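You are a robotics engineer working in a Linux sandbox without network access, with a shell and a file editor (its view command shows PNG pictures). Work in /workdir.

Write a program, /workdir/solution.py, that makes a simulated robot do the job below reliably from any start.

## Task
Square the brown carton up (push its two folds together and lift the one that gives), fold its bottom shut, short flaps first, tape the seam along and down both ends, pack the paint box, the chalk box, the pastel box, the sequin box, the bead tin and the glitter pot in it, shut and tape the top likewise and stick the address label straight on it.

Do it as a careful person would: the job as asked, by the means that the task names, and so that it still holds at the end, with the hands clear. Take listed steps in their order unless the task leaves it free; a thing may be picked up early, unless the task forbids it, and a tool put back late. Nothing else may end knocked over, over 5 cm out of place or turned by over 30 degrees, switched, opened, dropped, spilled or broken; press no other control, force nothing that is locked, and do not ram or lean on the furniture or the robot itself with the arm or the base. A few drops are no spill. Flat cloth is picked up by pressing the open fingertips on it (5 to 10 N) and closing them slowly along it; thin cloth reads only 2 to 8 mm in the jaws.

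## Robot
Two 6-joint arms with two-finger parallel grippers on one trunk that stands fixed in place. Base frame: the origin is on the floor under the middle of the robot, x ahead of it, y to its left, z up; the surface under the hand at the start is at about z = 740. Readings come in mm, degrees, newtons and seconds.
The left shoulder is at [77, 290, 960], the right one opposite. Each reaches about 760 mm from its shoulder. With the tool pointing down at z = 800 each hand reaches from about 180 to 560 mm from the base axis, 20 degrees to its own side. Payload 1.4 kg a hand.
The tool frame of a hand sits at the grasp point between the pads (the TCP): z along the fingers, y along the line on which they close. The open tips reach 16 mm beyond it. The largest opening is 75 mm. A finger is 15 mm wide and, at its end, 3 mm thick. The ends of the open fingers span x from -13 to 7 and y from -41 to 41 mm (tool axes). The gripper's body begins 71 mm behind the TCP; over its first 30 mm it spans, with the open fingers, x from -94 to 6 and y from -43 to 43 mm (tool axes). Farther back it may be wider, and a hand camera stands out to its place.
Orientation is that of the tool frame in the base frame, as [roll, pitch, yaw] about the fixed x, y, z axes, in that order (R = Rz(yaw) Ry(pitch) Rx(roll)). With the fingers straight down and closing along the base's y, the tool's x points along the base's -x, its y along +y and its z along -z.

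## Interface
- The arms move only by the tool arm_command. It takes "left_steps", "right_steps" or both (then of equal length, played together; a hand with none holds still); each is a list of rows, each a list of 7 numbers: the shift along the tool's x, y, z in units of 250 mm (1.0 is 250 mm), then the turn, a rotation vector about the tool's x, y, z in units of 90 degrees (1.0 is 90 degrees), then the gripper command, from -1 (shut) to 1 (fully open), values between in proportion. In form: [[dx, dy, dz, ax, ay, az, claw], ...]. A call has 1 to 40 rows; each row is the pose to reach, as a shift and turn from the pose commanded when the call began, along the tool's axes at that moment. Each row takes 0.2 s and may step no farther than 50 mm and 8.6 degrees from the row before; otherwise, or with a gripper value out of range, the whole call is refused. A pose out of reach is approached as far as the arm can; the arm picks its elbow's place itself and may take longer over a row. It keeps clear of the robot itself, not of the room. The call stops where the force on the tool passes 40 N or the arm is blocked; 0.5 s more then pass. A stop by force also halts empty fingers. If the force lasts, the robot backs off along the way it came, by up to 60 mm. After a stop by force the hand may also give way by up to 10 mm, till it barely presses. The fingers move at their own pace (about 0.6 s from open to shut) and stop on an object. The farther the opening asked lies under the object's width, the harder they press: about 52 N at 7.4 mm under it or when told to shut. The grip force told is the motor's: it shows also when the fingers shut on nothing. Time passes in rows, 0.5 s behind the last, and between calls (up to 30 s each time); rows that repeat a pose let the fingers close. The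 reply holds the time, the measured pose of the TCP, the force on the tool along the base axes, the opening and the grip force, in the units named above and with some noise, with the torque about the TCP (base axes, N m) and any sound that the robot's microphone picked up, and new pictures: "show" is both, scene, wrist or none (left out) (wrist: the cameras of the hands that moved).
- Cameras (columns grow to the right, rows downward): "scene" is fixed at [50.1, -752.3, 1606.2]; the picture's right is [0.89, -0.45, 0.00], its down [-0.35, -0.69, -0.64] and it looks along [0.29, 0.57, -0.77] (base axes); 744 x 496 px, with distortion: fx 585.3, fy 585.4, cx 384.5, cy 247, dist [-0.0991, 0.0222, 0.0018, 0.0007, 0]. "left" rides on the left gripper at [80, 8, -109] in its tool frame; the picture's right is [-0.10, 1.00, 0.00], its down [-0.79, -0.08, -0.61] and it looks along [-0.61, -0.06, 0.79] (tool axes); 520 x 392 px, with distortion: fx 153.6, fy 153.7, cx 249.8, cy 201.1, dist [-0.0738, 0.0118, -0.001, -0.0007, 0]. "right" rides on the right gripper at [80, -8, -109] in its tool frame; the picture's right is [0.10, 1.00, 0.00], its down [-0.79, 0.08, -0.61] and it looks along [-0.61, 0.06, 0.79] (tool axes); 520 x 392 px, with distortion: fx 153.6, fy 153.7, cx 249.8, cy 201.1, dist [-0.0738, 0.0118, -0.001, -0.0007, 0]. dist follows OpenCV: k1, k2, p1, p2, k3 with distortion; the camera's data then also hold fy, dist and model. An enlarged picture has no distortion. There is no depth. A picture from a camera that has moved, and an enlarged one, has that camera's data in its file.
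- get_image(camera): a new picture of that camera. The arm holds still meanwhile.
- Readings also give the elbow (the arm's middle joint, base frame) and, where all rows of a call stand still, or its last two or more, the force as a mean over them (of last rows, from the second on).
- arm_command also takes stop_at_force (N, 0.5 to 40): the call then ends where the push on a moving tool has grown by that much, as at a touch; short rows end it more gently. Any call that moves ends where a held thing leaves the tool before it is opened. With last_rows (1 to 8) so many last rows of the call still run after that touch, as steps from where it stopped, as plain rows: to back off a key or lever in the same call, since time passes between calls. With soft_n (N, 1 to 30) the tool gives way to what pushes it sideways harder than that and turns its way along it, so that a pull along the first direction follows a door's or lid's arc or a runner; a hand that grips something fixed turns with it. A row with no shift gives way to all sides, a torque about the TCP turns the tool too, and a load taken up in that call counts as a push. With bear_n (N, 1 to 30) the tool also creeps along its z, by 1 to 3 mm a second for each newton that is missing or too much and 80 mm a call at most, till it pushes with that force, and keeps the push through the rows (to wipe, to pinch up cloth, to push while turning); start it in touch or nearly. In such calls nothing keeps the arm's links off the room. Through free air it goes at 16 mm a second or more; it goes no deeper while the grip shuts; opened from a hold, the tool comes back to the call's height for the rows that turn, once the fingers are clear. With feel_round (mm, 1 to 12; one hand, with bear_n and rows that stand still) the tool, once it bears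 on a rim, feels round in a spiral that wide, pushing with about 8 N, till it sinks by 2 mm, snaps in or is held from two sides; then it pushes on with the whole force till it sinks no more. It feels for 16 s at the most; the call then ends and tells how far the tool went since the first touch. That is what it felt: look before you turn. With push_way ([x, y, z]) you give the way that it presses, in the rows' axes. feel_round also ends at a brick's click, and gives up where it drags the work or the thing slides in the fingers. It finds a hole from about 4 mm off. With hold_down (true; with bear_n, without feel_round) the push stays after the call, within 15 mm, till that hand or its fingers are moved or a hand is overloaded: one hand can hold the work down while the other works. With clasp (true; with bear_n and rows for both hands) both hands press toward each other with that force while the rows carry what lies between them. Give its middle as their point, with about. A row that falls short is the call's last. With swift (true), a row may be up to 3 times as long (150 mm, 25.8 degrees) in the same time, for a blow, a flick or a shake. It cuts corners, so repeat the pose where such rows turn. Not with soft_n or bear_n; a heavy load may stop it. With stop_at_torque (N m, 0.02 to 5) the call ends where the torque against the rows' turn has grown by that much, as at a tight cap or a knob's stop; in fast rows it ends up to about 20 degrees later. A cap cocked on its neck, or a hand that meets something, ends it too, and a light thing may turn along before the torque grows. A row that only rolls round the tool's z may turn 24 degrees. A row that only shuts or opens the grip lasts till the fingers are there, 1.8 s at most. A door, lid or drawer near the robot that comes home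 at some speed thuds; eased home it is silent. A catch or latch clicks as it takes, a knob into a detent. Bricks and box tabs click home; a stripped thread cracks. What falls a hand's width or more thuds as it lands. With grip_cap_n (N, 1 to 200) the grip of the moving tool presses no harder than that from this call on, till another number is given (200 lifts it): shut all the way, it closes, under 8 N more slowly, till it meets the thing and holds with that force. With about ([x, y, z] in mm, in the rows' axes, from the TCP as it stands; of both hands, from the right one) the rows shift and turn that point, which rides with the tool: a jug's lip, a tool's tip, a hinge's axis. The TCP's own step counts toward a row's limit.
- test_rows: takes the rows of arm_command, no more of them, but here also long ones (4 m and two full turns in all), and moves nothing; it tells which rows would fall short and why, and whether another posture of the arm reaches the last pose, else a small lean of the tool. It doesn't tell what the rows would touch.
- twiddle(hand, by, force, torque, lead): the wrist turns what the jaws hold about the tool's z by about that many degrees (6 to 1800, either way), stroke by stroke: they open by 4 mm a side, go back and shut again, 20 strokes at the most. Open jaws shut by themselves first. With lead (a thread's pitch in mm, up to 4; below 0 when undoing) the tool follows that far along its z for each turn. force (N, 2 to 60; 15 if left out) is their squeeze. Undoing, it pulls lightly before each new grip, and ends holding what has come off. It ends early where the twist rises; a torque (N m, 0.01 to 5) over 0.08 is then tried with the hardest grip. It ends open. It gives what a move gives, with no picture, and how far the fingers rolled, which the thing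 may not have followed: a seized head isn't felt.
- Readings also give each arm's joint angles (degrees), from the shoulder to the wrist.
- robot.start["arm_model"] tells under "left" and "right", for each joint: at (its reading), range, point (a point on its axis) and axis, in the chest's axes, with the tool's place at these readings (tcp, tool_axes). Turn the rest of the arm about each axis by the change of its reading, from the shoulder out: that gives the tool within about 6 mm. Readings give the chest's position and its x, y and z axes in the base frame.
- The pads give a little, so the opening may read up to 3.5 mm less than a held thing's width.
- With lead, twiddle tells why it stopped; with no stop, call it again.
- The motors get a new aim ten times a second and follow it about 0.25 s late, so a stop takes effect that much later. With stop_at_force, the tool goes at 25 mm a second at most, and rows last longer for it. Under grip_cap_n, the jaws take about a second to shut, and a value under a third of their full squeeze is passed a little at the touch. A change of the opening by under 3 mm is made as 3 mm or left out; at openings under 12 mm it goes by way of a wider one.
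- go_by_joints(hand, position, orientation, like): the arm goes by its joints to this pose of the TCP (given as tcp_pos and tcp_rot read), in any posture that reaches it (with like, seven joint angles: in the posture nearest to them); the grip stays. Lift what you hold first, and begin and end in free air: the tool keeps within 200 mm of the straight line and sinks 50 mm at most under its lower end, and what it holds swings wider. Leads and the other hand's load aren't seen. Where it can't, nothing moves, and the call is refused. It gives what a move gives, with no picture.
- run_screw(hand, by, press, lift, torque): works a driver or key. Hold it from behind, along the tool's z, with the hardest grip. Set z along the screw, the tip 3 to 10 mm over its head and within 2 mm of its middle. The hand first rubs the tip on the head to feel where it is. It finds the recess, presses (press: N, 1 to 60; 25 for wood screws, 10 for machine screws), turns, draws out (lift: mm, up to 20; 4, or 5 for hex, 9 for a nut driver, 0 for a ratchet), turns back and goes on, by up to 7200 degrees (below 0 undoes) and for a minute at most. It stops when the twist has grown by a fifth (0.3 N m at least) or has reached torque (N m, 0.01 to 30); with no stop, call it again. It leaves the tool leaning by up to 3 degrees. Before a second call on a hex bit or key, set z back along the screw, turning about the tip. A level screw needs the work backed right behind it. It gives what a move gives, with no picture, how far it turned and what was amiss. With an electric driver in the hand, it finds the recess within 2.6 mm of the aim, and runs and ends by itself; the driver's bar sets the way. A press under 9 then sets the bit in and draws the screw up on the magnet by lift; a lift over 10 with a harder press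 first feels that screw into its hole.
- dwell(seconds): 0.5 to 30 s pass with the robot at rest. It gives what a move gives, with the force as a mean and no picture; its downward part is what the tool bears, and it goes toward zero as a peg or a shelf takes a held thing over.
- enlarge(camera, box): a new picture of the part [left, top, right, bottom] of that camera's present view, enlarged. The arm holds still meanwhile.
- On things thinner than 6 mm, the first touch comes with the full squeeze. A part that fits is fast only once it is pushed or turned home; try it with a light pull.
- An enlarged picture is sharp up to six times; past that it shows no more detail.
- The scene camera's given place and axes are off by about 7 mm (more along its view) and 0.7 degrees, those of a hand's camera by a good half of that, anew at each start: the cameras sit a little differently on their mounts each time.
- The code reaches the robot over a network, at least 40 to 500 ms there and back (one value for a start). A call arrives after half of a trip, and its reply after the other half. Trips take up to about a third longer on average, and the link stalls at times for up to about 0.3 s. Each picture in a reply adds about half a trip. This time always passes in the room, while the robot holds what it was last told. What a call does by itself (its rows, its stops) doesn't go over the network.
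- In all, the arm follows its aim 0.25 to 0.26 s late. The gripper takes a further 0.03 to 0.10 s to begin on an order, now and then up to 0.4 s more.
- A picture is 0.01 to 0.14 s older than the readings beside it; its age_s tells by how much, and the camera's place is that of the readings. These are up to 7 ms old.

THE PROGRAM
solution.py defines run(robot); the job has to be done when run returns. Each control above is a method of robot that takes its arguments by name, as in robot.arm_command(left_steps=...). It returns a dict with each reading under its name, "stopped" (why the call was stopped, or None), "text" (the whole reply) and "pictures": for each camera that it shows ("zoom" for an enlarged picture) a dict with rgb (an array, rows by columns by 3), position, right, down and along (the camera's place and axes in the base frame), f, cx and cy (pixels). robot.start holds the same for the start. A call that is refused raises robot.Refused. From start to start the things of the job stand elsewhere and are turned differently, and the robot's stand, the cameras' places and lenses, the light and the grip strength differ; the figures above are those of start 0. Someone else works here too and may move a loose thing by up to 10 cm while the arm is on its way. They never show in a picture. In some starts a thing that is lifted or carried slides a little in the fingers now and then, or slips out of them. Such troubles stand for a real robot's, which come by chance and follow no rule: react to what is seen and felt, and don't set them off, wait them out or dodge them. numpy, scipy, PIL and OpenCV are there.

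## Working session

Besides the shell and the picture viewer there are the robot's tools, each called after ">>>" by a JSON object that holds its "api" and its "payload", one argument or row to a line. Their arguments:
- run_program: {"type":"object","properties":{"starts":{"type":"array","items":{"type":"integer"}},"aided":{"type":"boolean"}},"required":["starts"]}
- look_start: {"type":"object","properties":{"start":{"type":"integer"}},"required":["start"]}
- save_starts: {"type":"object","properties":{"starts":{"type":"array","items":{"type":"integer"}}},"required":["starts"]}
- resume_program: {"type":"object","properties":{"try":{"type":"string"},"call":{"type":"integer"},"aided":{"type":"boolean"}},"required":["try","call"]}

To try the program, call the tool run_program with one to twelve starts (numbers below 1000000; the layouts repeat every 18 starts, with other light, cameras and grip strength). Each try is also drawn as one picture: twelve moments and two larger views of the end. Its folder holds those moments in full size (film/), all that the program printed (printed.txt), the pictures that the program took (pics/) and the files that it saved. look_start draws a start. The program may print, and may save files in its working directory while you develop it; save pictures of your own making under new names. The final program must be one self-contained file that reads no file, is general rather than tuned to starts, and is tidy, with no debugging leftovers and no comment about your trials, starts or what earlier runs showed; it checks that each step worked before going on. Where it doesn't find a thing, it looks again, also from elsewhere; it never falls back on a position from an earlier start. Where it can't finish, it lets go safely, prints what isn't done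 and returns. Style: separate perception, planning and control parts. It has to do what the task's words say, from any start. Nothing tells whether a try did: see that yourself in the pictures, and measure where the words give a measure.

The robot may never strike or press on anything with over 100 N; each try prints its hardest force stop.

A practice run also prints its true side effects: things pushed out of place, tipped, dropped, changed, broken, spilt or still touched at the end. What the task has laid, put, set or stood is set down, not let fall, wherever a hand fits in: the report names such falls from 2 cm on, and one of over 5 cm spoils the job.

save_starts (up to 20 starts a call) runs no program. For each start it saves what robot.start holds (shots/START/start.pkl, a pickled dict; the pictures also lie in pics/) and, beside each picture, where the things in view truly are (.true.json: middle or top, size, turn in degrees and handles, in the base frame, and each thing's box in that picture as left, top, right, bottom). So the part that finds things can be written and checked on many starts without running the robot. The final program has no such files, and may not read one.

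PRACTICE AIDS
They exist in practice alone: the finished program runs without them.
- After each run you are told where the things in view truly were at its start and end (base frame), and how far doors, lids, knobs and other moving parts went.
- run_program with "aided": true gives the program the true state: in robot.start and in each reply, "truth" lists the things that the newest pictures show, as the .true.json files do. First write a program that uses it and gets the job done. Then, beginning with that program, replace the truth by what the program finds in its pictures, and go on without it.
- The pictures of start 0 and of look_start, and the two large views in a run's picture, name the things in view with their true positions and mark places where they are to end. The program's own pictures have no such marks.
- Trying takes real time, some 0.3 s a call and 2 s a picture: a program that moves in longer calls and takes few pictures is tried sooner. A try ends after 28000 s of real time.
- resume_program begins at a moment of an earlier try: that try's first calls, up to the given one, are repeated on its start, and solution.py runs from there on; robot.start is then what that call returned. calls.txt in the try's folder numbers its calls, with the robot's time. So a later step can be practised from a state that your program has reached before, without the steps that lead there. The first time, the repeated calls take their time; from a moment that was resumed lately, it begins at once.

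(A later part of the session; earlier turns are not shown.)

```bash
cd /workdir; cat m/h_job.py
```

```text
SHORT_YAW, PACKING_YAW = -5.0, -27.0  # how the carton stands for its short bottom flaps, and for packing and its short top flaps
CREASE_SETS = 20.0  # seconds for which a fold is held
FLIP_OFFSET = 38.0  # how far from the middle of its walls the carton is held to be turned over


class Job(Bench):
    def __init__(self, robot):
        super().__init__(robot)
        self.station = self.gun_home = self.grip = None
        self.packed, self.reaches, self.label_laid = [], dict.fromkeys(GOODS, 0), False

    def steps(self):
        def closing(end):
            return [(f'fold the short {end} flaps', self.fold_short_flaps), (f'fold the long {end} flaps', self.fold_long_flaps),
                    (f'tape the {end}', self.tape)]

        return ([('calibrate', self.calibrate), ('find the things', self.survey), ('square the carton up', self.square_up),
                 ('stand it bottom up', self.stand_up)] + closing('bottom') + [('turn the carton over', self.turn_over)]
                + [(f'pack the {good.name}', lambda good=good: self.pack(good)) for good in GOODS]
                + closing('top') + [('put the tape gun back', self.return_gun), ('stick the label on', self.stick_label)])

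    def attempt(self, name, step):
        """Does a step; after a trouble it lets go and begins the step anew, with fresh looks. Tells whether it got done."""
        for again in range(6):
            try:
                if again:
                    self.let_go()
                step()
                return True
            except Exception as trouble:
                print(f'Trying to {name}: {trouble}')
                say('  TROUBLE', self.rig.robot.n, repr(trouble), traceback.format_exc().count('File'), [f.name + ':%d' % f.lineno for f in traceback.extract_tb(trouble.__traceback__)])
        return False

    def stand_back(self):
        self.let_go()
        for hand in HANDS:
            self.park(hand)

    # ------------------------------------------------------------------------------------------------ squaring up
    def square_up(self):
        lifts = itertools.cycle(((0, 0), (-2, 1), (0, 3), (1.5, 4)))
        for attempt in range(9):
            self.see_tube()
            if 84 <= self.tube.shear <= 104:
                return
            if not self.make_room():
                continue
            if self.tube.shear >= AJAR:
                self.push_over(136, 3 + 2 * attempt)
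            else:
                offset, more = next(lifts)
                self.break_open(offset, min(FOLD_GIVES + more, strongest_push(self.tube.frame)))
        raise Trouble('the carton does not stay square')

    def make_room(self):
        """Moves the tape gun from where the right hand has to go, or the tube to a better place; tells if neither was needed."""
        cramped = squaring_room(self.planner, self.tube.frame).min() < (0 if self.tube.shear < FLAT else -20)
        goal = plan_tube_place(self.planner, self.tube) if cramped else self.tube.frame
        room = [Box.spanning(goal, (-70, -LENGTH / 2 - WIDTH - 35, 0), (70, 0, 100))] + Tube(goal, 2).boxes() * int(cramped)
        if any((box.distance(apply_each(self.gun, GUN_BALLS[:, :3])) < GUN_BALLS[:, 3]).any() for box in room):
            self.reach_gun()
            self.move_gun(room + self.tube.boxes())
        elif cramped:
            self.drag(plan_tube_drag(self.planner, self.tube, goal), WIDTH * sin(self.tube.shear))
            self.set_tube(Tube(goal, self.tube.shear / 2))
        else:
            return True
        return False

    def break_open(self, offset, force):
        """Pushes the two folds together and lifts the right one as it gives. `offset` is added to the right tips' height."""
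        left, right, across = self.arms['left'], self.arms['right'], self.tube.frame[:3, 1]
        stop, low_stop = plan_stop(self.planner, self.tube, self.tube.shear < FLAT), plan_stop(self.planner, self.tube, False)
        lift, forces = plan_lift(self.planner, self.tube, force)

        def squeeze(tool, push):
            holding = low_stop[1] if tool[2, 3] > TABLE + 150 else stop[1]
            self.move({'left': Path.through(holding, -min(8 + push @ across, 20) * EZ - max(push @ across - 7, 0) * across),
                       'right': Path.through(tool, push)}, step=6, turn=3, hold=2)
            return apply(tool, FINGERTIP) - right.tip

        self.go('left', stop[0], 0)
        self.go('right', lift[0], 0)
        self.move({'left': raised(stop[1], 12), 'right': raised(lift[1], 12)}, step=12)
        self.move({'left': Path.through(stop[1], -5 * EZ), 'right': Path.through(lift[1], -4 * EZ)}, step=3, hold=2)
        arc, trim = raised(lift[2:], right.tip[2] - TABLE + offset), 0
        for _ in range(3):
            trim += 0.7 * (squeeze(shifted(arc[0], trim * EZ - 10 * across), 0 * across)[2] - trim)
        arc = shifted(arc, -across * (across @ squeeze(raised(arc[0], trim), 4 * across)))
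        reached = next((k for k in range(len(arc)) if norm(squeeze(raised(arc[k], trim / (1 + k)), forces[k])) > 25), len(arc) - 1)
        say('   spans', reached, norm(left.tip - right.tip))
        if reached > 7 and norm(left.tip - right.tip) < LENGTH + WIDTH - 38:
            self.rig.wait(3)
            self.move({'right': shifted(arc[reached:7:-1], 8 * (EZ - across))}, step=8)
            self.set_tube(self.tube._replace(shear=45))
        else:
            for tool in arc[reached::-2]:
                squeeze(tool, 5 * across)
        self.move({'left': raised(left.goal, 4), 'right': shifted(right.goal, -20 * across)}, step=6)
        self.move({'left': low_stop[2], 'right': raised(right.goal, 50)}, step=12)

    def push_over(self, shear, seconds):
        """Leans the tube well past square and holds it there, since it springs back."""
        shears = np.r_[np.linspace(min(self.tube.shear, 90) - 6, 96, 5), STOP_UNTIL, 114, 124, shear]
        stop, (push, forces) = plan_stop(self.planner, self.tube, False), plan_shear(self.planner, self.tube, shears, FULL_OPENING)
        self.go('left', stop[0], 0)
        self.go('right', push[0], FULL_OPENING)
        self.move({'left': raised(stop[1], 12), 'right': push[1]}, step=12)
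        self.move({'left': Path.through(stop[1], -4 * EZ)}, step=3, hold=1)
        self.move({'right': Path.through(push[2:8], forces[2:8])}, step=10, hold=2)
        self.move({'left': stop[2]}, step=15)
        self.set_tube(self.tube._replace(shear=STOP_UNTIL))
        self.park('left')
        self.move({'right': Path.through(push[8:], forces[8:])}, step=6, hold=2)
        self.rig.wait(seconds)
        self.move({'right': Path.through(push[:5:-1], forces[:5:-1] / 2)}, step=8)
        self.move({'right': shifted(push[6], rotate(self.tube.frame, ((0, -35, 20), (0, -80, 50))))}, step=12)
        self.set_tube(self.tube._replace(shear=90))

    # ------------------------------------------------------------------------------------------------ carrying the carton
    def carry(self, frames, rolls, half, body, spin, weight=0.7):
        """Takes the carton between the fingertips of both hands through these frames and rolls, and lets go of it."""
        def carton_at(frames, rolls):
            return [Box.spanning(turned(frames, EY, rolls), *body)]

        plans = {hand: plan_clasp(self.planner, hand, frames, rolls, half, spin, carton_at) for hand in HANDS}
        for hand in HANDS:
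            self.go(hand, plans[hand][0], 0)
        self.move({hand: plans[hand][1] for hand in HANDS}, step=15)
        squeeze = {hand: -SIDE[hand] * (6 + weight / 2) * frames[:, :3, 1] for hand in HANDS}
        self.move({hand: Path.through(plans[hand][2], squeeze[hand][0]) for hand in HANDS}, step=5, hold=2)
        across = apply(inv(frames[0]), self.arms['left'].tip) - apply(inv(frames[0]), self.arms['right'].tip)
        gripped = np.all(np.abs(across - 2 * half * EY) < (25, 12, 25))
        if gripped:
            self.move({hand: Path.through(plans[hand][3:-3], squeeze[hand][1:-1] + EZ * weight / 2) for hand in HANDS}, step=10, turn=4)
            self.move({hand: Path.through(plans[hand][-3], squeeze[hand][-1]) for hand in HANDS}, step=5, hold=2)
        out = [-2, -1] if gripped else [1, 0]
        self.move({hand: plans[hand][out] for hand in HANDS}, step=8)
        return gripped

    def stand_up(self):
        for _ in range(3):
            if self.carton is None:
                self.square_up()
                self.station = plan_station(self.planner, self.sheet)
                grasp = self.tube.frame @ pose(vec(0, -cos(self.tube.shear), sin(self.tube.shear)) * WIDTH / 2 + EZ * CARD / 2)
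                goal = level_pose(*self.station, TABLE, SHORT_YAW)
                frames = np.concatenate([raised(grasp, vec(0, 25)), raised(goal, vec(*[175] * 7, ON_FLAPS + 8, ON_FLAPS - 3))])
                size = vec(ON_FLAPS, (LENGTH + CARD) / 2, (WIDTH + CARD) / 2)
                if not self.carry(frames, np.r_[0, 0, np.linspace(0, 92, 7), 92, 92], size[1], (-size, size), -35):
                    continue
                self.set_carton(Carton(goal, ON_FLAPS, np.zeros(4)))
            self.see_carton()
            if self.carton.flaps.max() < 35:
                return
            self.set_tube(Tube(self.carton.frame, 90))
            self.carton = None
        raise Trouble('the carton could not be stood up')

    def turn_over(self):
        """Rolls the carton end over end, held by its long walls near the open end; its weight takes it the last of the way."""
        height = ON_FLAPS - FLIP_OFFSET
        size = vec((LENGTH + CARD) / 2, (WIDTH + CARD) / 2)
        for _ in range(4):
            if self.carton.middle == ON_BOTTOM:
                return self.turn_to(self.open_place())
            self.see_carton()
            grasp = turned(self.carton.facing(45).frame, EZ, -90)
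            goal = level_pose(*self.station, TABLE, -18)
            down = ON_BOTTOM + FLIP_OFFSET
            frames = np.concatenate([raised(grasp, height + vec(0, 25)), raised(goal, vec(*[185] * 11, down + 25, down - 3))])
            rolls = -np.r_[0, 0, np.linspace(0, 150, 11), 150, 150]
            if self.carry(frames, rolls, size[1], ((*-size, -height), (*size, down)), 15):
                self.set_carton(Carton(turned(goal, EZ, 90), ON_BOTTOM, np.zeros(4)))
        raise Trouble('the carton could not be taken by its sides')

    def open_place(self):
        """Where the carton belongs until its short flaps are folded."""
        if self.carton.middle == ON_FLAPS:
            return level_pose(*self.station, TABLE, SHORT_YAW)
        return level_pose(*packing_place(self.station, self.planner.edges), TABLE, PACKING_YAW)

    def turn_to(self, goal):
        """Slides the open carton to this frame and keeps it square, held by its upright long flaps.

        A flap bends before the carton follows it, so a pull that has fallen short is repeated to a point beyond the goal.
        """
        beyond = None
        for attempt in range(6):
            self.see_carton()
            self.set_carton(self.carton.facing(yaw_of(goal)))
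            distance, angle = gap(self.carton.frame, goal)
            if abs(self.carton.skew) > 8.5 and angle < 25:
                plans, result = plan_unskew(self.planner, self.carton, 8 + 6 * attempt), self.carton._replace(skew=0.0)
            elif distance > 16 + 3 * attempt or angle > 5:
                beyond = np.zeros(3) if beyond is None else capped(beyond + 0.8 * place_of(goal - self.carton.frame), 28)
                plans, result = dict([plan_turn(self.planner, self.carton, shifted(goal, beyond))]), self.carton._replace(frame=goal)
            else:
                return
            for hand, poses in plans.items():
                self.pinch_flap(hand, poses)
            self.move({hand: poses[2:-1] for hand, poses in plans.items()}, step=10, turn=3, hold=2)
            self.set_carton(result)
            for hand in plans:
                self.release_flap(hand)
        raise Trouble('the carton could not be set right')

    def pinch_flap(self, hand, poses):
        self.go(hand, poses, 44)
        self.move({hand: poses[1]}, step=12, hold=1)
        if self.rig.grip(hand, 0) < 1:
            self.rig.grip(hand, 44)
            raise Trouble('the fingers missed the flap')

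    def release_flap(self, hand):
        self.move({hand: self.arms[hand].goal}, hold=1)
        self.rig.grip(hand, 44)
        self.move({hand: raised(self.arms[hand].goal, 60)}, step=15)
        self.rig.grip(hand, 0)

    def drag(self, plans, give=0.0):
        """Slides a thing under the fingertips, which go through these poses. It may first give way by `give`."""
        for hand, poses in plans.items():
            self.press(hand, poses[0], 8, 35 + give)
        pulls = {hand: 2.5 * unit(np.diff(apply(poses, FINGERTIP), axis=0)) - 8 * EZ for hand, poses in plans.items()}
        self.follow({hand: zip(plans[hand][1:], pulls[hand], itertools.repeat(-EZ)) for hand in plans}, 20, step=8, hold=1)
        self.move({hand: raised(self.arms[hand].tool, vec(0, 5, 40)) for hand in plans}, step=8)

    def slide_to(self, goal, tolerance):
        """Slides the carton to this frame, clasped by its short walls or its long ones. If neither can be clasped, it stays."""
        clasps = [(0, vec(WIDTH + CARD, LENGTH + CARD) / 2), (-90, vec(LENGTH + CARD, WIDTH + CARD) / 2)]
        clasps, height = clasps[::-1 if self.carton.middle == ON_FLAPS else 1], self.carton.middle + 27
        for _ in range(6):
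            self.set_carton(self.carton.facing(yaw_of(goal)))
            distance, angle = gap(self.carton.frame, goal)
            if distance < tolerance and angle < 0.3 * tolerance or not clasps:
                return
            turn, size = clasps[0]
            frames = turned(raised(between(self.carton.frame, goal, np.r_[0, np.linspace(0, 1, 7)]), height), EZ, turn)
            try:
                if self.carry(frames, np.zeros(8), size[1], ((*-size, -height), (*size, self.carton.top - height)), 0, 0):
                    self.set_carton(self.carton._replace(frame=goal))
            except NoRoom:
                clasps.pop(0)
            self.see_carton()
        raise Trouble('the carton could not be slid into place')

    # ------------------------------------------------------------------------------------------------ folding
    def fold(self, sides, last):
        """Folds two opposite flaps to this angle, one with each hand so that the pushes cancel, and holds them till the creases set."""
        sides = dict(zip(HANDS, sides))
        angles = np.linspace(np.clip(self.carton.flaps[list(sides.values())].min() - 10, 0, 60), last, int(last / 11))
        plans = {hand: plan_fold(self.planner, hand, self.carton, k, angles) for hand, k in sides.items()}
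        for hand, (poses, _) in plans.items():
            self.go(hand, poses[0], 0)
        self.move({hand: poses[1] for hand, (poses, _) in plans.items()}, step=12)
        reached = self.follow({hand: zip(poses[2:], forces[2:]) for hand, (poses, forces) in plans.items()}, 12, step=8, hold=1)
< truncated lines 259-298 >
...lf.planner, self.gun)})
        raise Trouble('the tape gun lies out of reach')

    def take_gun(self, nominal):
        """Grips the lying gun by its handle and lifts it."""
        for _ in range(3):
            self.grip = plan_gun_grasp(self.planner, self.gun, nominal)[0]
            grasp = self.gun @ gun_grip(self.grip)
            self.go('right', raised(grasp, vec(70, 0)), 52)
            found = find_gun([self.rig.look('right', outline(gun_boxes(self.gun)))], self.gun)
            distance, angle = gap(found.value @ gun_grip(self.grip), grasp)
            if found.agreement > 0.4 and distance < 20 and angle < 8:
                self.set_gun(found.value)
                grasp = self.gun @ gun_grip(self.grip)
                self.move({'right': raised(grasp, vec(45, 0))}, step=10, hold=2)
                if abs(self.rig.grip('right', 0) - 21) < 4:
                    self.gun_home = self.gun if self.gun_home is None else self.gun_home
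                    self.lift('right', gun_load(self.grip), 90 * EZ)
                    self.obstacles['gun'] = []
                    return self.measure_grip()
                self.rig.grip('right', 52)
                self.move({'right': raised(grasp, 70)}, step=12)
            self.reach_gun()
        raise Trouble('the tape gun could not be gripped')

    def measure_grip(self):
        """The handle may slide in the fingers: sees how it lies in them now, if the camera is on the roll's side."""
        arm = self.arms['right']
        if arm.opening < 15:
            raise Trouble('the tape gun has slipped out')
        if self.grip[3] == TAPING_GRIP[3]:
            view = self.rig.look('right', drum(arm.tool @ inv(gun_grip(self.grip)) @ HUB, 65, 0, 1))
            found = find_grip(view, arm.tool, self.grip)
            say('   grip', self.grip, found)
            if found is not None:
                self.grip, arm.load = found, gun_load(found)

    def lay_gun(self, place):
        self.go('right', raised(place @ gun_grip(self.grip), vec(70, 0)))
        self.measure_grip()
        grasp = place @ gun_grip(self.grip)
        self.set_down('right', grasp, 52)
        self.move({'right': raised(grasp, 70)}, step=12)
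        self.set_gun(place)
        self.rig.grip('right', 0)

    def move_gun(self, keep_clear):
        """Lays the gun clear of these boxes, and turned so that it can be taken for taping."""
        place = plan_gun_place(self.planner, self.gun, keep_clear)
        self.take_gun(TURNING_GRIP)
        self.lay_gun(place)

    def fetch_gun(self):
        """Takes the gun with the camera on the roller's side, after turning it on the table if the wrist needs that."""
        for _ in range(3):
            self.reach_gun()
            if plan_gun_grasp(self.planner, self.gun, TAPING_GRIP)[1] >= -2:
                return self.take_gun(TAPING_GRIP)
            self.move_gun([block((*self.station - 165, TABLE), (*self.station + 165, 900))])
        raise Trouble('the tape gun could not be turned')

    def return_gun(self):
        for _ in range(3):
            self.reach_gun()
            distance, angle = gap(self.gun @ pose(GUN_CENTRE), self.gun_home @ pose(GUN_CENTRE))
            if distance < 20 and angle < 10:
                return
            self.take_gun(TURNING_GRIP)
            self.lay_gun(self.gun_home)
        raise Trouble('the tape gun is not back in its place')

    # ------------------------------------------------------------------------------------------------ taping
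    def hold_seam(self):
        """The left fingers press both long flaps flat."""
        self.fold_long_flaps()
        poses, openings, forces = plan_seam_hold(self.planner, self.carton, min(self.carton.flaps[[1, 3]].min() - 3, 75))
        self.go('left', poses, FULL_OPENING)
        self.move({'left': poses[1]}, step=10, hold=1)
        for tool, opening, force in zip(poses[2:], openings[2:], forces[2:]):
            self.move({'left': Path.through(tool, -force * EZ)}, step=6, hold=1, opening=opening)
        self.move({'left': Path.through(poses[-1], -22 * EZ)}, step=6, hold=2)
        self.set_carton(self.carton._replace(flaps=np.full(4, 90.0)))
        self.see_carton(['right'], low='right')
        if self.carton.flaps[[1, 3]].min() < 76:
            raise Trouble('the long flaps do not go down')
        self.set_carton(self.carton._replace(flaps=np.full(4, 90.0)))

    def press(self, hand, tool, force, height=35.0):
        self.go(hand, raised(tool, height), 0)
        self.move({hand: raised(tool, 8)}, step=10)
        self.move({hand: Path.through(tool, -force * EZ)}, step=4, hold=2)

    def lift_off(self, hand, height=35):
        self.move({hand: raised(self.arms[hand].goal, vec(3, height))}, step=8)

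    def roll(self, tracker, stations, steady=True):
        """Takes the roller through stations: y, z, the handle's slope, and the push along y and z.

        Tape that is laid is heard to come off the roll; where it is not, the roller presses harder.
        """
        tracker.point, silent = place_of(inv(gun_grip(self.grip))), 0
        for y, z, slope, *push in stations:
            tool, self.rig.heard = taping_pose(self.carton, y, z, slope) @ gun_grip(self.grip), ''
            force = rotate(self.carton.frame, (0, *push)) * (1 + 0.15 * min(silent, 3))
            for _ in range(3):
                self.move({'right': tracker.path(tool, force, force * steady)}, step=8, turn=3, hold=1)
                e = rotate(inv(self.carton.frame), apply(self.arms['right'].tool, tracker.point) - apply(self.arms['right'].goal, tracker.point))
                say('   roll', self.rig.robot.n, vec(y, z, slope).round(), 'off', e.round(), 'shift', rotate(inv(self.carton.frame), tracker.shift).round(), 'trim', rotate(inv(self.carton.frame), tracker.trim), self.rig.heard)
                if not steady or tracker.learn() < 5:
                    break
            silent = 0 if 'rip' in self.rig.heard else silent + 1
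            if steady and y - self.along_seam(tracker) > 28:
                raise Trouble('the roller is caught')

    def along_seam(self, tracker):
        """Where the roller is along the seam."""
        return apply(inv(self.carton.frame), apply(self.arms['right'].tool, tracker.point) - tracker.shift)[1]

    def mount_edge(self, tracker, wall):
        """Raises the roller till it has got from the wall onto the top; pressed down any sooner, it would shove the carton."""
        for z in (10, 15, 21, 27):
            self.roll(tracker, [(-wall + 16, z, UPRIGHT, 1.2, -1.2)], False)
            if self.along_seam(tracker) > -wall + 15:
                return
        raise Trouble('the roller does not get onto the top')

    def tape(self):
        self.hold_seam()
        self.fetch_gun()
        gun_place, wall = self.gun, (LENGTH + CARD) / 2 + ROLLER
        ys = vec(-55, 0, 40, 80, 120, wall, wall)
        gun_way = taping_pose(self.carton, ys, vec(*[ROLLER] * 5, -10, -DOWN_THE_ENDS), slope_at(ys)) @ gun_grip(self.grip)
        side = plan_press(self.planner, 'left', raised(self.carton.frame, self.carton.top), [(59, 87, 0)], (-140, 38, -20), gun_way)[0]
        self.go('right', taping_pose(self.carton, -wall - 22, 25, UPRIGHT) @ gun_grip(self.grip))
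        self.measure_grip()
        tracker = Tracker(self.arms['right'], gain=0.6)
        self.roll(tracker, [(-wall - 14, -DOWN_THE_ENDS, UPRIGHT, 0, 0)])
        self.roll(tracker, [(-wall, z, UPRIGHT, 4.5, 0) for z in np.linspace(-DOWN_THE_ENDS, -12, 4)])
        self.roll(tracker, [(-wall, -4, UPRIGHT, 3.8, 0)], False)
        self.mount_edge(tracker, wall)
        self.roll(tracker, [(y, ROLLER, UPRIGHT, 0, -5.5) for y in (-112, -95, -76)])
        self.lift_off('left')
        self.press('left', side, 22)
        for ys in (np.linspace(-55, 30, 5), np.linspace(50, 112, 4)):
            self.measure_grip()
            self.roll(tracker, [(y, ROLLER, slope_at(y), 0, -5.5) for y in ys])
        self.roll(tracker, [(wall - 12, ROLLER, LEANING, 0, -5), (wall - 4, 9, LEANING, -3.5, -3.5), (wall, -1, LEANING, -4.5, 0)], False)
        self.roll(tracker, [(wall, z, LEANING, -5, 0) for z in np.linspace(-10, -DOWN_THE_ENDS, 4)])
        self.roll(tracker, [(wall + out, z, slope, 0, 0) for out, z, slope in ((14, -DOWN_THE_ENDS, 42), (23, -38, 62), (29, 5, 78), (30, 68, 80))], False)
        self.lift_off('left', 60)
        self.lay_gun(gun_place)
        self.check_tape()

    def check_tape(self):
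        self.see_carton(low='left')
        if self.carton.flaps[[1, 3]].min() < 76:
            raise Trouble('the tape does not hold the flaps')
        views = []
        for pitch, turn in ((35, 32), (48, 15), (28, 48)):
            views += [self.view_along_seam('left', pitch), self.view_of_far_end(pitch - 10, turn)]
            say('   tape', taped_shares(views, self.carton))
            if min(taped_shares(views, self.carton)) > 0.85:
                return
        raise Trouble('the tape does not run along the whole seam and down both ends')

    # ------------------------------------------------------------------------------------------------ packing
    def pack(self, good):
        """A good that has been lifted before may have slipped into the carton."""
        if self.obstacles[good.name] or not self.is_in_carton(good):
            self.fetch(good)
        self.packed.append(good)

    def fetch(self, good):
        """The less room a grip leaves, the fewer times it is tried before the good is set where it is easier to take."""
        for _ in range(6):
            self.turn_to(self.open_place())
            self.obstacles['packed'] = [other.box(packed_pose(self.carton, other)) for other in self.packed]
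            self.see_good(good)
            pick = plan_pick(self.planner, good, self.goods[good], packed_pose(self.carton, good, 9))
            say('   pick', pick.margin, pick.width, pick.here[:3, 2] * 57)
            self.reaches[good] += 1
            if pick.margin < min(3 * self.reaches[good] - 11, 0):
                self.bring_nearer(good)
            elif self.take(good, pick):
                return self.put(pick, plan_way_in(self.planner, pick, self.carton))
        raise Trouble(f'the {good.name} could not be packed')

    def bring_nearer(self, good):
        """Sets a good that is too far away or hemmed in where it is easy to take; the carton makes way if need be."""
        for attempt in range(3):
            pick = plan_pick(self.planner, good, self.goods[good], plan_staging(self.planner, good), True)
            say('   stage', pick.margin, pick.width, pick.here[:3, 2] * 57)
            if pick.margin >= -5 - 2 * attempt:
                break
            if attempt == 2:
                raise Trouble(f'the {good.name} lies out of reach')
            self.turn_to(plan_aside(self.planner, self.carton, place_of(self.goods[good])))
        if self.take(good, pick):
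            self.put(pick, raised(pick.there, vec(60, 30)))
            self.set_good(good, pick.there @ inv(pick.grip))
            self.reaches[good] = 0

    def take(self, good, pick):
        """Grips and lifts the good, if a last look shows it in its place; tells whether it did."""
        frame = self.goods[good]
        self.go('left', backed(pick.here, vec(70, 0)), min(pick.width + 20, FULL_OPENING))
        found = find_good([self.rig.look('left', drum(frame, 70, 0, 30))], good, frame, 12)
        shift = place_of(found.value - frame)
        say('   last look', shift, '%.2f %.2f' % found[1:], _d(found.value, self.rig.robot.fresh.get(good.name)))
        if found.agreement < 0.25 or norm(shift) > 14:
            return False
        self.move({'left': backed(shifted(pick.here, shift), vec(35, 0))}, step=10, hold=2)
        self.rig.grip('left', 0)
        self.check_grip('left', pick.width)
        self.lift('left', good_load(good, pick), -70 * pick.here[:3, 2])
        self.obstacles[good.name] = []
        return True

    def put(self, pick, way):
        """Takes the good down this way, sets it down and comes back up."""
        self.go('left', np.concatenate([way, [pick.there]]))
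        self.check_grip('left', pick.width)
        self.move({'left': way[1:]}, step=12, turn=3, hold=1)
        self.check_grip('left', pick.width)
        self.set_down('left', pick.there, pick.width + 7)
        self.move({'left': way[::-1]}, step=12, turn=4)
        self.rig.grip('left', 0)

    # ------------------------------------------------------------------------------------------------ the label
    def stick_label(self):
        if not self.label_laid:
            self.see_label()
            self.see_carton()
            self.slide_to(labelling_place(self.station, self.label), 20)
            self.lay_label(self.take_label())
        label = self.see_label_over_carton(label_place(self.carton), 0)
        for tool in plan_press(self.planner, 'left', label, vec((38, 0, -38), 0, 0), (-120, 50, 0)):
            self.press('left', tool, 8)
            self.lift_off('left')

    def take_label(self):
        """Pinches the label's free end and peels it off the feeder; tells the hand's roll."""
        self.see_label()
        roll, poses = plan_label_pinch(self.planner, self.label, label_place(self.carton))
        self.go('right', poses, 30)
        self.move({'right': poses[1]}, step=8, hold=2)
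        self.rig.grip('right', 0)
        self.lift('right', label_load(roll), 70 * EZ)
        return roll

    def lay_label(self, roll):
        """Lays the label down far end first. The left hand holds that end while the right one lets go."""
        right, place = self.arms['right'], label_place(self.carton)
        held = inv(label_tool(pose(), LABEL_PINCH, 0, 0, roll))
        self.go('right', label_tool(label_place(self.carton, -1), *LAYING[0], roll))
        aimed = place @ inv(self.see_label_over_carton(right.tool @ held, 8)) @ right.tool @ held
        way = label_tool(aimed, *LAYING.T, roll)
        press = plan_press(self.planner, 'left', place, [(35, 0, 0)], (-120, 45, 0), way[-1:])[0]
        self.go('right', way)
        self.go('left', raised(press, 90), 0)
        self.move({'right': way[:2]}, step=8, hold=3)
        self.move({'right': way[2:]}, step=4, turn=3, hold=2)
        self.press('left', press, 8)
        self.label_laid, right.load = True, NO_LOAD
        self.rig.grip('right', 12)
        self.move({'right': label_tool(aimed, vec(-95, -110), vec(22, 70), 24, roll)}, step=6)
        self.lift_off('left')
        self.rig.grip('right', 0)


def run(robot):
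    job = Job(robot)
    steps = job.steps()
    for index, (name, step) in enumerate(steps):
        if not job.attempt(name, step):
            print('Not done: ' + '; '.join(name for name, _ in steps[index:]))
            break
    else:
        print('The carton is packed, taped and labelled.')
    job.attempt('take the hands clear', job.stand_back)
```

```bash
cd /workdir; cat m/g_job.py; sed -n 300,441p m/e_plan2.py
```

```text
# ======================================================================================================= the job
def block(low, high):
    return Box.spanning(pose(), low, high)


def spread_out(points, factor):
    return points.mean(0) + (points - points.mean(0)) * factor


def outline(boxes):
    return np.concatenate(corners_of(boxes))


class Hands:
    """Free-air moves and looks: planning and control put together."""

    def __init__(self, robot):
        self.rig = Rig(robot)
        self.arms = self.rig.arms
        self.planner = Planner(self.arms)
        self.obstacles = self.planner.obstacles

    def move(self, paths, **options):
        stopped = self.rig.move(paths, **options)
        if stopped:
            raise Trouble(f'a move was stopped: {stopped}')

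    def go(self, hand, poses, opening=None, **gauge_options):
        """Takes the hand through free air to a pose, or to the first of several. An idle arm that is in their way is parked."""
        arm, second, poses = self.arms[hand], self.arms[OTHER[hand]], np.reshape(poses, (-1, 4, 4))
        if arm.adrift:
            self.rig.anchor(hand)
        goal, widest = poses[0], max(arm.opening, opening or 0)
        gauge = self.planner.gauge(hand, widest, **gauge_options)
        way = None if second.idle and gauge.from_other(inverse(hand, poses)[0]).min() < 0 else self.planner.route(hand, goal, gauge)
        if way is None and second.idle:
            self.park(second.hand)
            way = self.planner.route(hand, goal, self.planner.gauge(hand, widest, **gauge_options))
        if way is None:
            raise Trouble(f'no free way for the {hand} arm')
        self.move({hand: way}, hold=1, opening=opening)
        self.rig.anchor(hand)

    def park(self, hand):
        way = self.planner.route(hand, tip_at(vec(290, 390 * SIDE[hand], 1060), tool_axes((15 * SIDE[hand], 70, 0))))
        if way is not None:
            self.move({hand: way})

    def check_grip(self, hand, width):
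        if abs(self.arms[hand].opening - width + 1) > 4.5:
            raise Trouble(f'the {hand} hand does not hold what it should')

    def lift(self, hand, load, way):
        """Lifts what the fingers have gripped."""
        arm = self.arms[hand]
        arm.load, arm.way_back = load, shifted(arm.goal, (way, 0 * way))
        self.move({hand: shifted(arm.goal, (way / 5, way))}, step=9, hold=1)

    def set_down(self, hand, tool, opening):
        """Lowers what the hand holds till the tool is at this pose, and opens the fingers."""
        self.move({hand: raised(tool, 12)}, step=10)
        self.arms[hand].load = NO_LOAD
        self.move({hand: raised(tool, -2)}, step=4, hold=2)
        self.rig.grip(hand, opening)

    def let_go(self):
        """Takes both hands off whatever they touch; what they still carry goes back to where it was taken."""
        for hand, arm in self.arms.items():
            if arm.opening < arm.load.width - 8:
                arm.load = NO_LOAD
            if arm.load.weight or arm.opening < arm.asked_opening + 1.5:
                self.rig.move({hand: self.planner.way_out(hand)}, step=12, hold=1)
            else:
                self.rig.move({hand: arm.tool}, hold=1)
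                self.rig.grip(hand, max(arm.opening + 14, 30))
                self.rig.move({hand: backed(arm.tool, 45)}, step=12)
                self.rig.move({hand: self.planner.way_out(hand)}, step=12, hold=1)
        for hand, arm in self.arms.items():
            if arm.load.weight:
                self.go(hand, arm.way_back)
                self.set_down(hand, arm.way_back[1], arm.opening + 20)
                self.move({hand: arm.way_back[0]}, step=12)
            self.rig.grip(hand, 0)

    def view(self, hand, points, sight, **search_options):
        self.go(hand, self.planner.viewpoint(hand, points, sight, **search_options))
        return self.rig.look(hand, points)

    def view_from_above(self, hand, points, distance, attempt=0):
        """Each further attempt looks from another side."""
        facing = heading(points.mean(0) - vec(100, 330 * SIDE[hand], 0))
        turn, pitch, farther = ((0, 58, 1), (-30, 72, 1.15), (30, 48, 1.15), (0, 82, 1.3))[attempt % 4]
        return self.view(hand, points, (facing + turn * SIDE[hand], pitch, distance * farther, 0))

    def follow(self, targets, tolerance, **options):
        """Moves the hands through their targets (see Tracker.path), letting them catch up at each; tells how many they reached."""
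        trackers, rows = [Tracker(self.arms[hand], gain=0.7) for hand in targets], list(zip(*targets.values()))
        for reached, row in enumerate(rows):
            for _ in range(5):
                self.move({t.arm.hand: t.path(*target) for t, target in zip(trackers, row)}, **options)
                error = max([tracker.learn() for tracker in trackers])
                if error < 5:
                    break
            if error > tolerance:
                return reached
        return len(rows)


class Bench(Hands):
    """Keeps track of where the things are. Each see_ method looks, again and from elsewhere if need be."""
    ATTEMPTS = 4

    def __init__(self, robot):
        super().__init__(robot)
        self.sheet = self.tube = self.carton = self.gun = self.label = None
        self.goods = {}

    def look_for_sheet(self, hand, guess):
        """A view of the whole sheet from this hand, and the sheet's frame in it. `guess` is a frame, or None."""
        region = np.vstack([grid((520, 700), (-420, -100, 300), (TABLE,)), grid((660, 840), (-420, -100, 300), (1000,))])
        for pitch in (30, 36, 24, 45, 30):
            points = region if guess is None else spread_out(sheet_corners(guess), 1.3)
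            sight = (0.6 * heading(points.mean(0) - shoulder(hand)), pitch, 560 if guess is None else 480, 0)
            view = self.view(hand, points, sight, spread=(12, 6, 40, 15))
            plane, share = find_sheet(view)
            if share > 0.88 and guess is not None:
                return view, plane
            guess = plane if share > 0.65 else None
        raise Trouble('the instruction sheet was not found')

    def calibrate(self):
        """Measures the arms' errors by looking at the instruction sheet from many postures."""
        self.obstacles['unknown'] = [block((140, -900, TABLE), (1200, 900, 850))]
        self.obstacles['sheet'] = [block((490, -900, TABLE), (1200, 900, 1030))]
        sightings, target, plane = [], None, None
        for hand in ('right', 'left'):
            self.park(OTHER[hand])
            self.rig.grip(hand, 0)
            view, plane = self.look_for_sheet(hand, plane)
            self.obstacles['sheet'] = sheet_boxes(shifted(plane, -50 * EX))
            target = target or SheetPrint(view, plane)
            facing, own = heading(place_of(plane) - shoulder(hand)), [target.sighting(view, plane)]
            for turn, pitch, distance, roll in ((-25, 25, 330, 75), (20, 55, 330, 80), (0, 60, 300, 0), (-20, 55, 330, -80),
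                                                (25, 20, 330, -70), (0, 12, 330, 20)):
                view = self.view(hand, sheet_corners(plane), (facing + turn, pitch, distance, roll), spread=(12, 8, 40, 20))
                own.append(target.sighting(view, plane))
            own = [sighting for sighting in own if sighting]
            if len(own) < 4:
                raise Trouble(f'the {hand} camera saw too little of the instruction sheet')
            self.rig.lenses[hand].white = paper_white(own)
            sightings += own
        calibration, self.sheet, error = calibrate(sightings, plane)
        if error > 1.0:
            raise Trouble('the pictures of the instruction sheet do not agree')
        self.rig.recalibrate(calibration)
        self.obstacles['sheet'] = sheet_boxes(self.sheet)

    def hiders(self, *names):
        return corners_of([box for name in names for box in self.obstacles.get(name, [])])

    def see(self, what, hands, points, distance, find, least=0.55):
        """`find` gets views of these points; gives what it finds once the pictures agree with that."""
        for attempt in range(self.ATTEMPTS):
            area = spread_out(points, 1 + 0.4 * attempt)
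            found = find([self.view_from_above(hand, area, distance, attempt) for hand in hands])
            if found.agreement >= least and found.shown >= 0.6:
                return found.value
        raise Trouble(f'{what} was not found')

    def see_tube(self):
        points = grid((150, 600), (-400, 260), (TABLE,)) if self.tube is None else spread_out(outline(self.tube.boxes()), 1.25)
        find = partial(find_tube, edges=self.planner.edges, guess=self.tube, hiders=self.hiders('gun'))
        self.set_tube(self.see('the carton', HANDS, points, 430, find))

    def set_tube(self, tube):
        self.tube, self.obstacles['carton'] = tube, tube.boxes()

    def around_carton(self):
        return spread_out(outline(self.carton._replace(flaps=np.minimum(self.carton.flaps, 40)).boxes()), 1.3)

    def view_along_seam(self, hand, pitch):
        return self.view(hand, self.around_carton(), (yaw_of(self.carton.frame) - 90 * SIDE[hand], pitch, 360, 0))

    def view_of_far_end(self, pitch, turn):
        """The wall at the seam's right end faces away from the robot, so it is seen from the side."""
        wall = turned(self.carton.side(2), EX, -90)
        return self.view('right', apply_each(wall, grid((-85, 85), (-30, 50), (0,))), (heading(-wall[:3, 2]) - turn, pitch, 250, 0), spread=(12, 10, 40, 50))

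    def see_carton(self, hands=HANDS, low=None):
        """The hand named by `low` adds a low view along the seam. Only that tells the long flaps' angles well."""
        points, views = self.around_carton(), [self.view_along_seam(low, 22)] if low else []
        find = partial(find_carton, edges=self.planner.edges, guess=self.carton, hiders=self.hiders('gun'))
        found = self.see('the carton', hands, points, 420, lambda more: find(views + more))
        flaps = found.flaps if low else np.where((0, 1, 0, 1), self.carton.flaps, found.flaps)
        self.set_carton(found._replace(flaps=flaps))
        if np.abs(found.flaps - flaps).max() > 24:
            self.see_carton(hands, 'left')

    def set_carton(self, carton):
        self.carton, self.obstacles['carton'] = carton, carton.boxes()

    def see_gun(self):
        if self.gun is None:
            self.set_gun(self.see('the tape gun', ['right'], grid((200, 650), (-600, -230), (TABLE,)), 430, find_gun, 0.3))
        points = spread_out(outline(gun_boxes(self.gun)), 1.3)
        self.set_gun(self.see('the tape gun', ['right'], points, 320, lambda views: find_gun(views, self.gun, self.hiders('carton'))))

    def set_gun(self, gun):
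        self.gun, self.obstacles['gun'] = gun, gun_boxes(gun)

    def see_label(self):
        hiders = [sheet_corners(self.sheet)]
        if self.label is None:
            points = grid((530, 820), (-600, -220), (TABLE + 40,))
            self.label = self.see('the label', ['right'], points, 400, lambda views: find_label(views, None, hiders), 0.2)
        points = spread_out(feeder_box(self.label).corners(), 1.8)
        self.label = self.see('the label', ['right'], points, 270, lambda views: find_label(views, self.label, hiders), 0.3)
        self.obstacles['feeder'] = [feeder_box(self.label)]

    def see_label_over_carton(self, guess, droop):
        views = []
        for attempt in range(self.ATTEMPTS):
            views.append(self.view_from_above('left', spread_out(label_corners(guess), 1.7), 260, attempt))
            found = find_label_over_carton(views, self.carton, guess, droop) if attempt else None
            say('   label', found and (flat_place(inv(guess) @ found.value), flat_place(found.value), found[1:]), self.rig.robot.fresh.get('address label'))
            if found and found.agreement > 0.5:
                return found.value
        raise Trouble('the label is not over the carton')

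    def search_goods(self, goods):
        """Finds these goods roughly, anywhere on the table's left."""
        views, area = [], grid((190, 470, 750), (80, 300, 540), (TABLE,))
        for attempt in range(self.ATTEMPTS):
            views.append(self.view_from_above('left', spread_out(area, 1 + 0.5 * (attempt > 1)), 440, attempt))
            found = {good: find_good(views, good, hiders=self.hiders('carton') + [sheet_corners(self.sheet)]) for good in goods if attempt}
            for good in [good for good in found if found[good].agreement >= 0.28 - 0.03 * attempt and found[good].shown > 0.6]:
                self.set_good(good, found[good].value)
                goods = [other for other in goods if other != good]
            if not goods:
                return
        raise Trouble(f'the {goods[0].name} was not found')

    def see_good(self, good):
        for attempt in range(self.ATTEMPTS):
            guess = self.goods[good]
            view = self.view_from_above('left', drum(guess, 110, 0, 30), 260, attempt)
            found = find_good([view], good, guess, 110, self.hiders('carton'))
            if found.agreement >= 0.33 and found.shown > 0.85:
                return self.set_good(good, found.value)
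            self.search_goods([good])
        raise Trouble(f'the {good.name} was not seen well')

    def is_in_carton(self, good):
        place = packed_pose(self.carton, good)
        for pitch, reach in ((88, 12), (80, 110), (88, 110)):
            view = self.view('left', drum(place, 130, 0, 30), (-40, pitch, 320, 0), spread=(40, 5, 30, 50))
            found = find_good([view], good, place, reach)
            say('   packed', flat_place(inv(place) @ found.value), found[1:], _d(found.value, self.rig.robot.fresh.get(good.name)))
            if found.agreement >= 0.14 and np.all(np.abs(place_of(inv(self.carton.frame) @ found.value)[:2]) < (WIDTH / 2, LENGTH / 2)):
                return True
        return False

    def set_good(self, good, frame):
        self.goods[good], self.obstacles[good.name] = frame, [good.box(frame)]

    def survey(self):
        halves = {hand: grid((130, 520), (0, 580 * SIDE[hand]), (TABLE,)) for hand in HANDS}
        self.planner.edges = find_edges([self.view_from_above(hand, half, 430) for hand, half in halves.items()])
        say('   edges', self.planner.edges)
        self.see_tube()
        self.see_gun()
        self.see_label()
        self.search_goods(GOODS)
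        self.obstacles['unknown'] = [block((0, 560, TABLE), (1200, 1200, 800)), block((0, -1200, TABLE), (1200, -640, 800))]


    return plan_press(planner, 'right', pose(), points, (heading(points[0] - shoulder('right')), 65, 0), None, ['gun'])


# ---------------------------------------------------------------------------------------------------- the goods
# The goods go in two piles, to either side of the seam and clear of the short flaps' swing.
PILES = {1: ('paint box', 'sequin box', 'bead tin'), -1: ('chalk box', 'pastel box', 'glitter pot')}
Pick = namedtuple('Pick', 'here there grip width margin')  # the tool at both ends and in the good's frame; the width it holds


def packed_pose(carton, good, tilt=0.0):
    """Where a good belongs in the carton; tilted inward about its lower edge, it leaves the hand room at the wall."""
    side, names = next((side, names) for side, names in PILES.items() if good.name in names)
    below = names[:names.index(good.name)]
    height = 2 * CARD + sum(other.size[2] for other in GOODS if other.name in below)
    edge = pose(side * good.size[1] / 2 * EY)
    return carton.frame @ level_pose(side * (37 - len(below)), 0, height, 90) @ turned(edge, EX, -side * tilt) @ inv(edge)


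def good_load(good, pick):
    length, width, height = good.size
    centres = vec(np.linspace(-1, 1, 3) * (length - width + 20) / 2, 0, height / 2)
    return Load(np.column_stack([apply_each(inv(pick.grip), centres), np.full(3, width / 2 + 2)]), np.zeros(3), 0.6, pick.width)


def plan_pick(planner, good, frame, destination, freely=False):
    """How the left hand takes a good to its destination.

    A box may be taken either way round and a round good from any side; the fingers lean only along the faces that they hold.
    With `freely` they may lean far, and a little sideways, which tips the good as they shut; and it may land turned.
    """
    length, width, height = good.size
    options = []
    for here, there in itertools.product(range(0, 360, 90 if good.round or (freely and length < 65) else 180), (0, 180)):
        across = length if here % 180 else width
        slide = 0 if good.round or here % 180 else (length - 45) / 3

        def grips(p, here=here, across=across, slide=slide):
            sideways = np.clip(p[..., 4], -12, 12) * freely
            tips = np.maximum(0.3 * height, 3 + (across + 20) / 2 * np.abs(sin(sideways)))
            point = vec(np.clip(p[..., 0], -slide, slide), 0, FINGERTIP[2] + tips)
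            return [level_pose(0, 0, 0, here + good.round * p[..., 2])] + [pose(point, leaning(vec(p[..., 1], s, 0))) for s in (sideways, 0)]

        def build(p, there=there, grips=grips):
            turn, taken, held = grips(p)
            start, end = frame @ turn @ taken, turned(destination, EZ, there + p[:, 3]) @ held
            return np.stack([start, backed(start, 70), end, raised(end, 60 if freely else 35)], 1)

        gauge = planner.gauge('left', across + 14, touching=True, without=[good.name, 'packed'], other=None)
        best, margin = planner.choose(gauge, build, np.zeros(5), (8, 30, 30, 50, 4) if freely else (8, 6, 30, 2, 1), rounds=5)
        (turn, _, held), poses = grips(best), build(best[None])[0]
        options.append(Pick(*poses[[0, 2]], turn @ held, across, min(margin, 3 * planner.reach('left', poses))))
    return max(options, key=lambda pick: min(pick.margin, 6) - 5 * norm(pick.here[:2, 2]))


def plan_way_in(planner, pick, carton):
    """Poses from over the upright flaps down to just over the good's place; high up, the hand has to lean outward."""
    heights = np.linspace(TABLE + carton.middle + ON_FLAPS + 22 - (pick.there @ inv(pick.grip))[2, 3], 30, 7)
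    outward = unit(place_of(pick.there)[:2] - shoulder('left')[:2])

    def build(p):
        knots = np.concatenate([np.zeros((len(p), 1, 4)), p.reshape(-1, 2, 4)], 1)
        k = blend(knots, heights[[-1, 3, 0]], heights)
        return pose(place_of(pick.there) + vec(k[..., 0], k[..., 1], heights), rot(EY, -k[..., 2]) @ rot(EX, k[..., 3]) @ pick.there[:3, :3])

    centre = np.r_[0, 0, 6 * outward, 0, 0, 18 * outward]
    return planner.solve(planner.gauge('left', pick.width + 7, other=None), build, centre, (10, 10, 6, 6, 20, 20, 12, 12), 'reach into the carton', least=-10)[1]


# ---------------------------------------------------------------------------------------------------- the label
LABEL_FROM_SEAM, LABELLING_YAW, LABEL_PINCH = 41.0, -25.0, -53.0
LAYING = vec((-43, -43, -46, -51), (95, 45, 30, 15), (5, 5, 10, 24))  # the tool's x, z and pitch as the label comes down


def label_tool(label, x, z, pitch, roll):
    """The right tool lying on its side, in line with the label."""
    return label @ pose(vec(x, 0, z), tool_axes(vec(0, pitch, roll)))


def label_load(roll):
    centres = vec((-20, 15, 15, 45, 45), (0, 20, -20, 20, -20), (0, -10, -10, -28, -28))
    return Load(np.column_stack([apply_each(inv(label_tool(pose(), LABEL_PINCH, 0, 0, roll)), centres), np.full(5, 22)]), np.zeros(3), 0.01, 0.0)


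def labelling_place(station, label):
    """Where the carton leaves the right hand room at the feeder."""
    return level_pose(station[0], max(station[1], label[1, 3] + 300, -60), TABLE, LABELLING_YAW)


def label_place(carton, side=1):
    """Where the label belongs: along the seam, on the far flap. Side -1 is the near flap."""
    return carton.frame @ level_pose(side * LABEL_FROM_SEAM, 0, carton.top, 90)


def plan_label_pinch(planner, label, place):
    """The right hand's roll, and its poses: before the label's free end, at it, and with the label lifted off."""
    options = []
    for roll in (90, -90):
        def build(p, roll=roll):
            pitch = np.clip(p, 3, 35)
            back = vec(50, 0, 0)
            return label_tool(label, LABEL_PINCH - back * cos(pitch), back * sin(pitch) + vec(0, 0, 70), pitch, roll)

        gauge = planner.gauge('right', 30, touching=True, without=['feeder'], other=None)
        best, margin = planner.choose(gauge, build, (8,), (12,), rounds=3)
        room = inverse('right', label_tool(place, *LAYING.T, roll))[1].min() - planner.ROOM
        options.append((min(margin, room, 6) - 0.1 * best[0], roll, build(best[None])[0]))
    merit, roll, poses = max(options, key=lambda option: option[0])
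    if merit < -9:
        raise Trouble('the right arm has no room to take the label')
    return roll, poses


# ------------------------------------------------------------------------------------------------- places to work at
def plan_station(planner, sheet):
    """Where the carton is to stand while it is worked on."""
    places = vec(min(sheet[0, 3] - 148, 425), np.arange(-120, -39, 10), TABLE + 10)
    goods = [box for good in GOODS for box in planner.obstacles[good.name]]
    free = np.minimum(clearance(places[:, None], goods), 185) + 0.5 * np.minimum(clearance(places[:, None], planner.obstacles['gun']), 300)
    return places[np.argmax(free - 0.1 * np.abs(places[:, 1] + 100)), :2]


def packing_place(station, edges):
    """The station, or a place nearer to the robot, where the left hand reaches upright into the carton."""
    x, y, _ = shoulder('left')
    return vec(np.clip(x + np.sqrt(485 ** 2 - (y - station[1]) ** 2), edges.near + 55, station[0]), station[1])


def plan_aside(planner, carton, point):
    """A free place near the standing carton that is farther from this point."""
    frames = shifted(carton.frame, grid(range(-30, 61, 15), range(-75, 1, 15), (0,)))
    shell = grid((-WIDTH / 2, 0, WIDTH / 2), np.linspace(-LENGTH / 2, LENGTH / 2, 5), (10, 100, 190))
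    free = clearance(apply_each(frames, shell), planner.boxes(['carton', 'packed']) + TRUNK_BOXES)
    free = np.minimum(free, planner.edges.margin(place_of(frames)[:, None]) - 30)
    return frames[np.argmax(5 * np.minimum(free, 25) + norm(place_of(frames) - point))]


def plan_staging(planner, good):
    """A free place near the left arm for a good that cannot be taken upright where it lies."""
    places = grid(range(335, 501, 15), range(90, 400, 15), (TABLE + 10,))
    free = np.minimum(clearance(places[:, None], planner.boxes([good.name])), 3 * planner.edges.margin(places[:, None]) - 30)
    place = places[np.argmax(np.minimum(free, 100) - 0.1 * norm(places[:, :2] - (420, 270)))]
    return level_pose(*place[:2], TABLE, 0)
```

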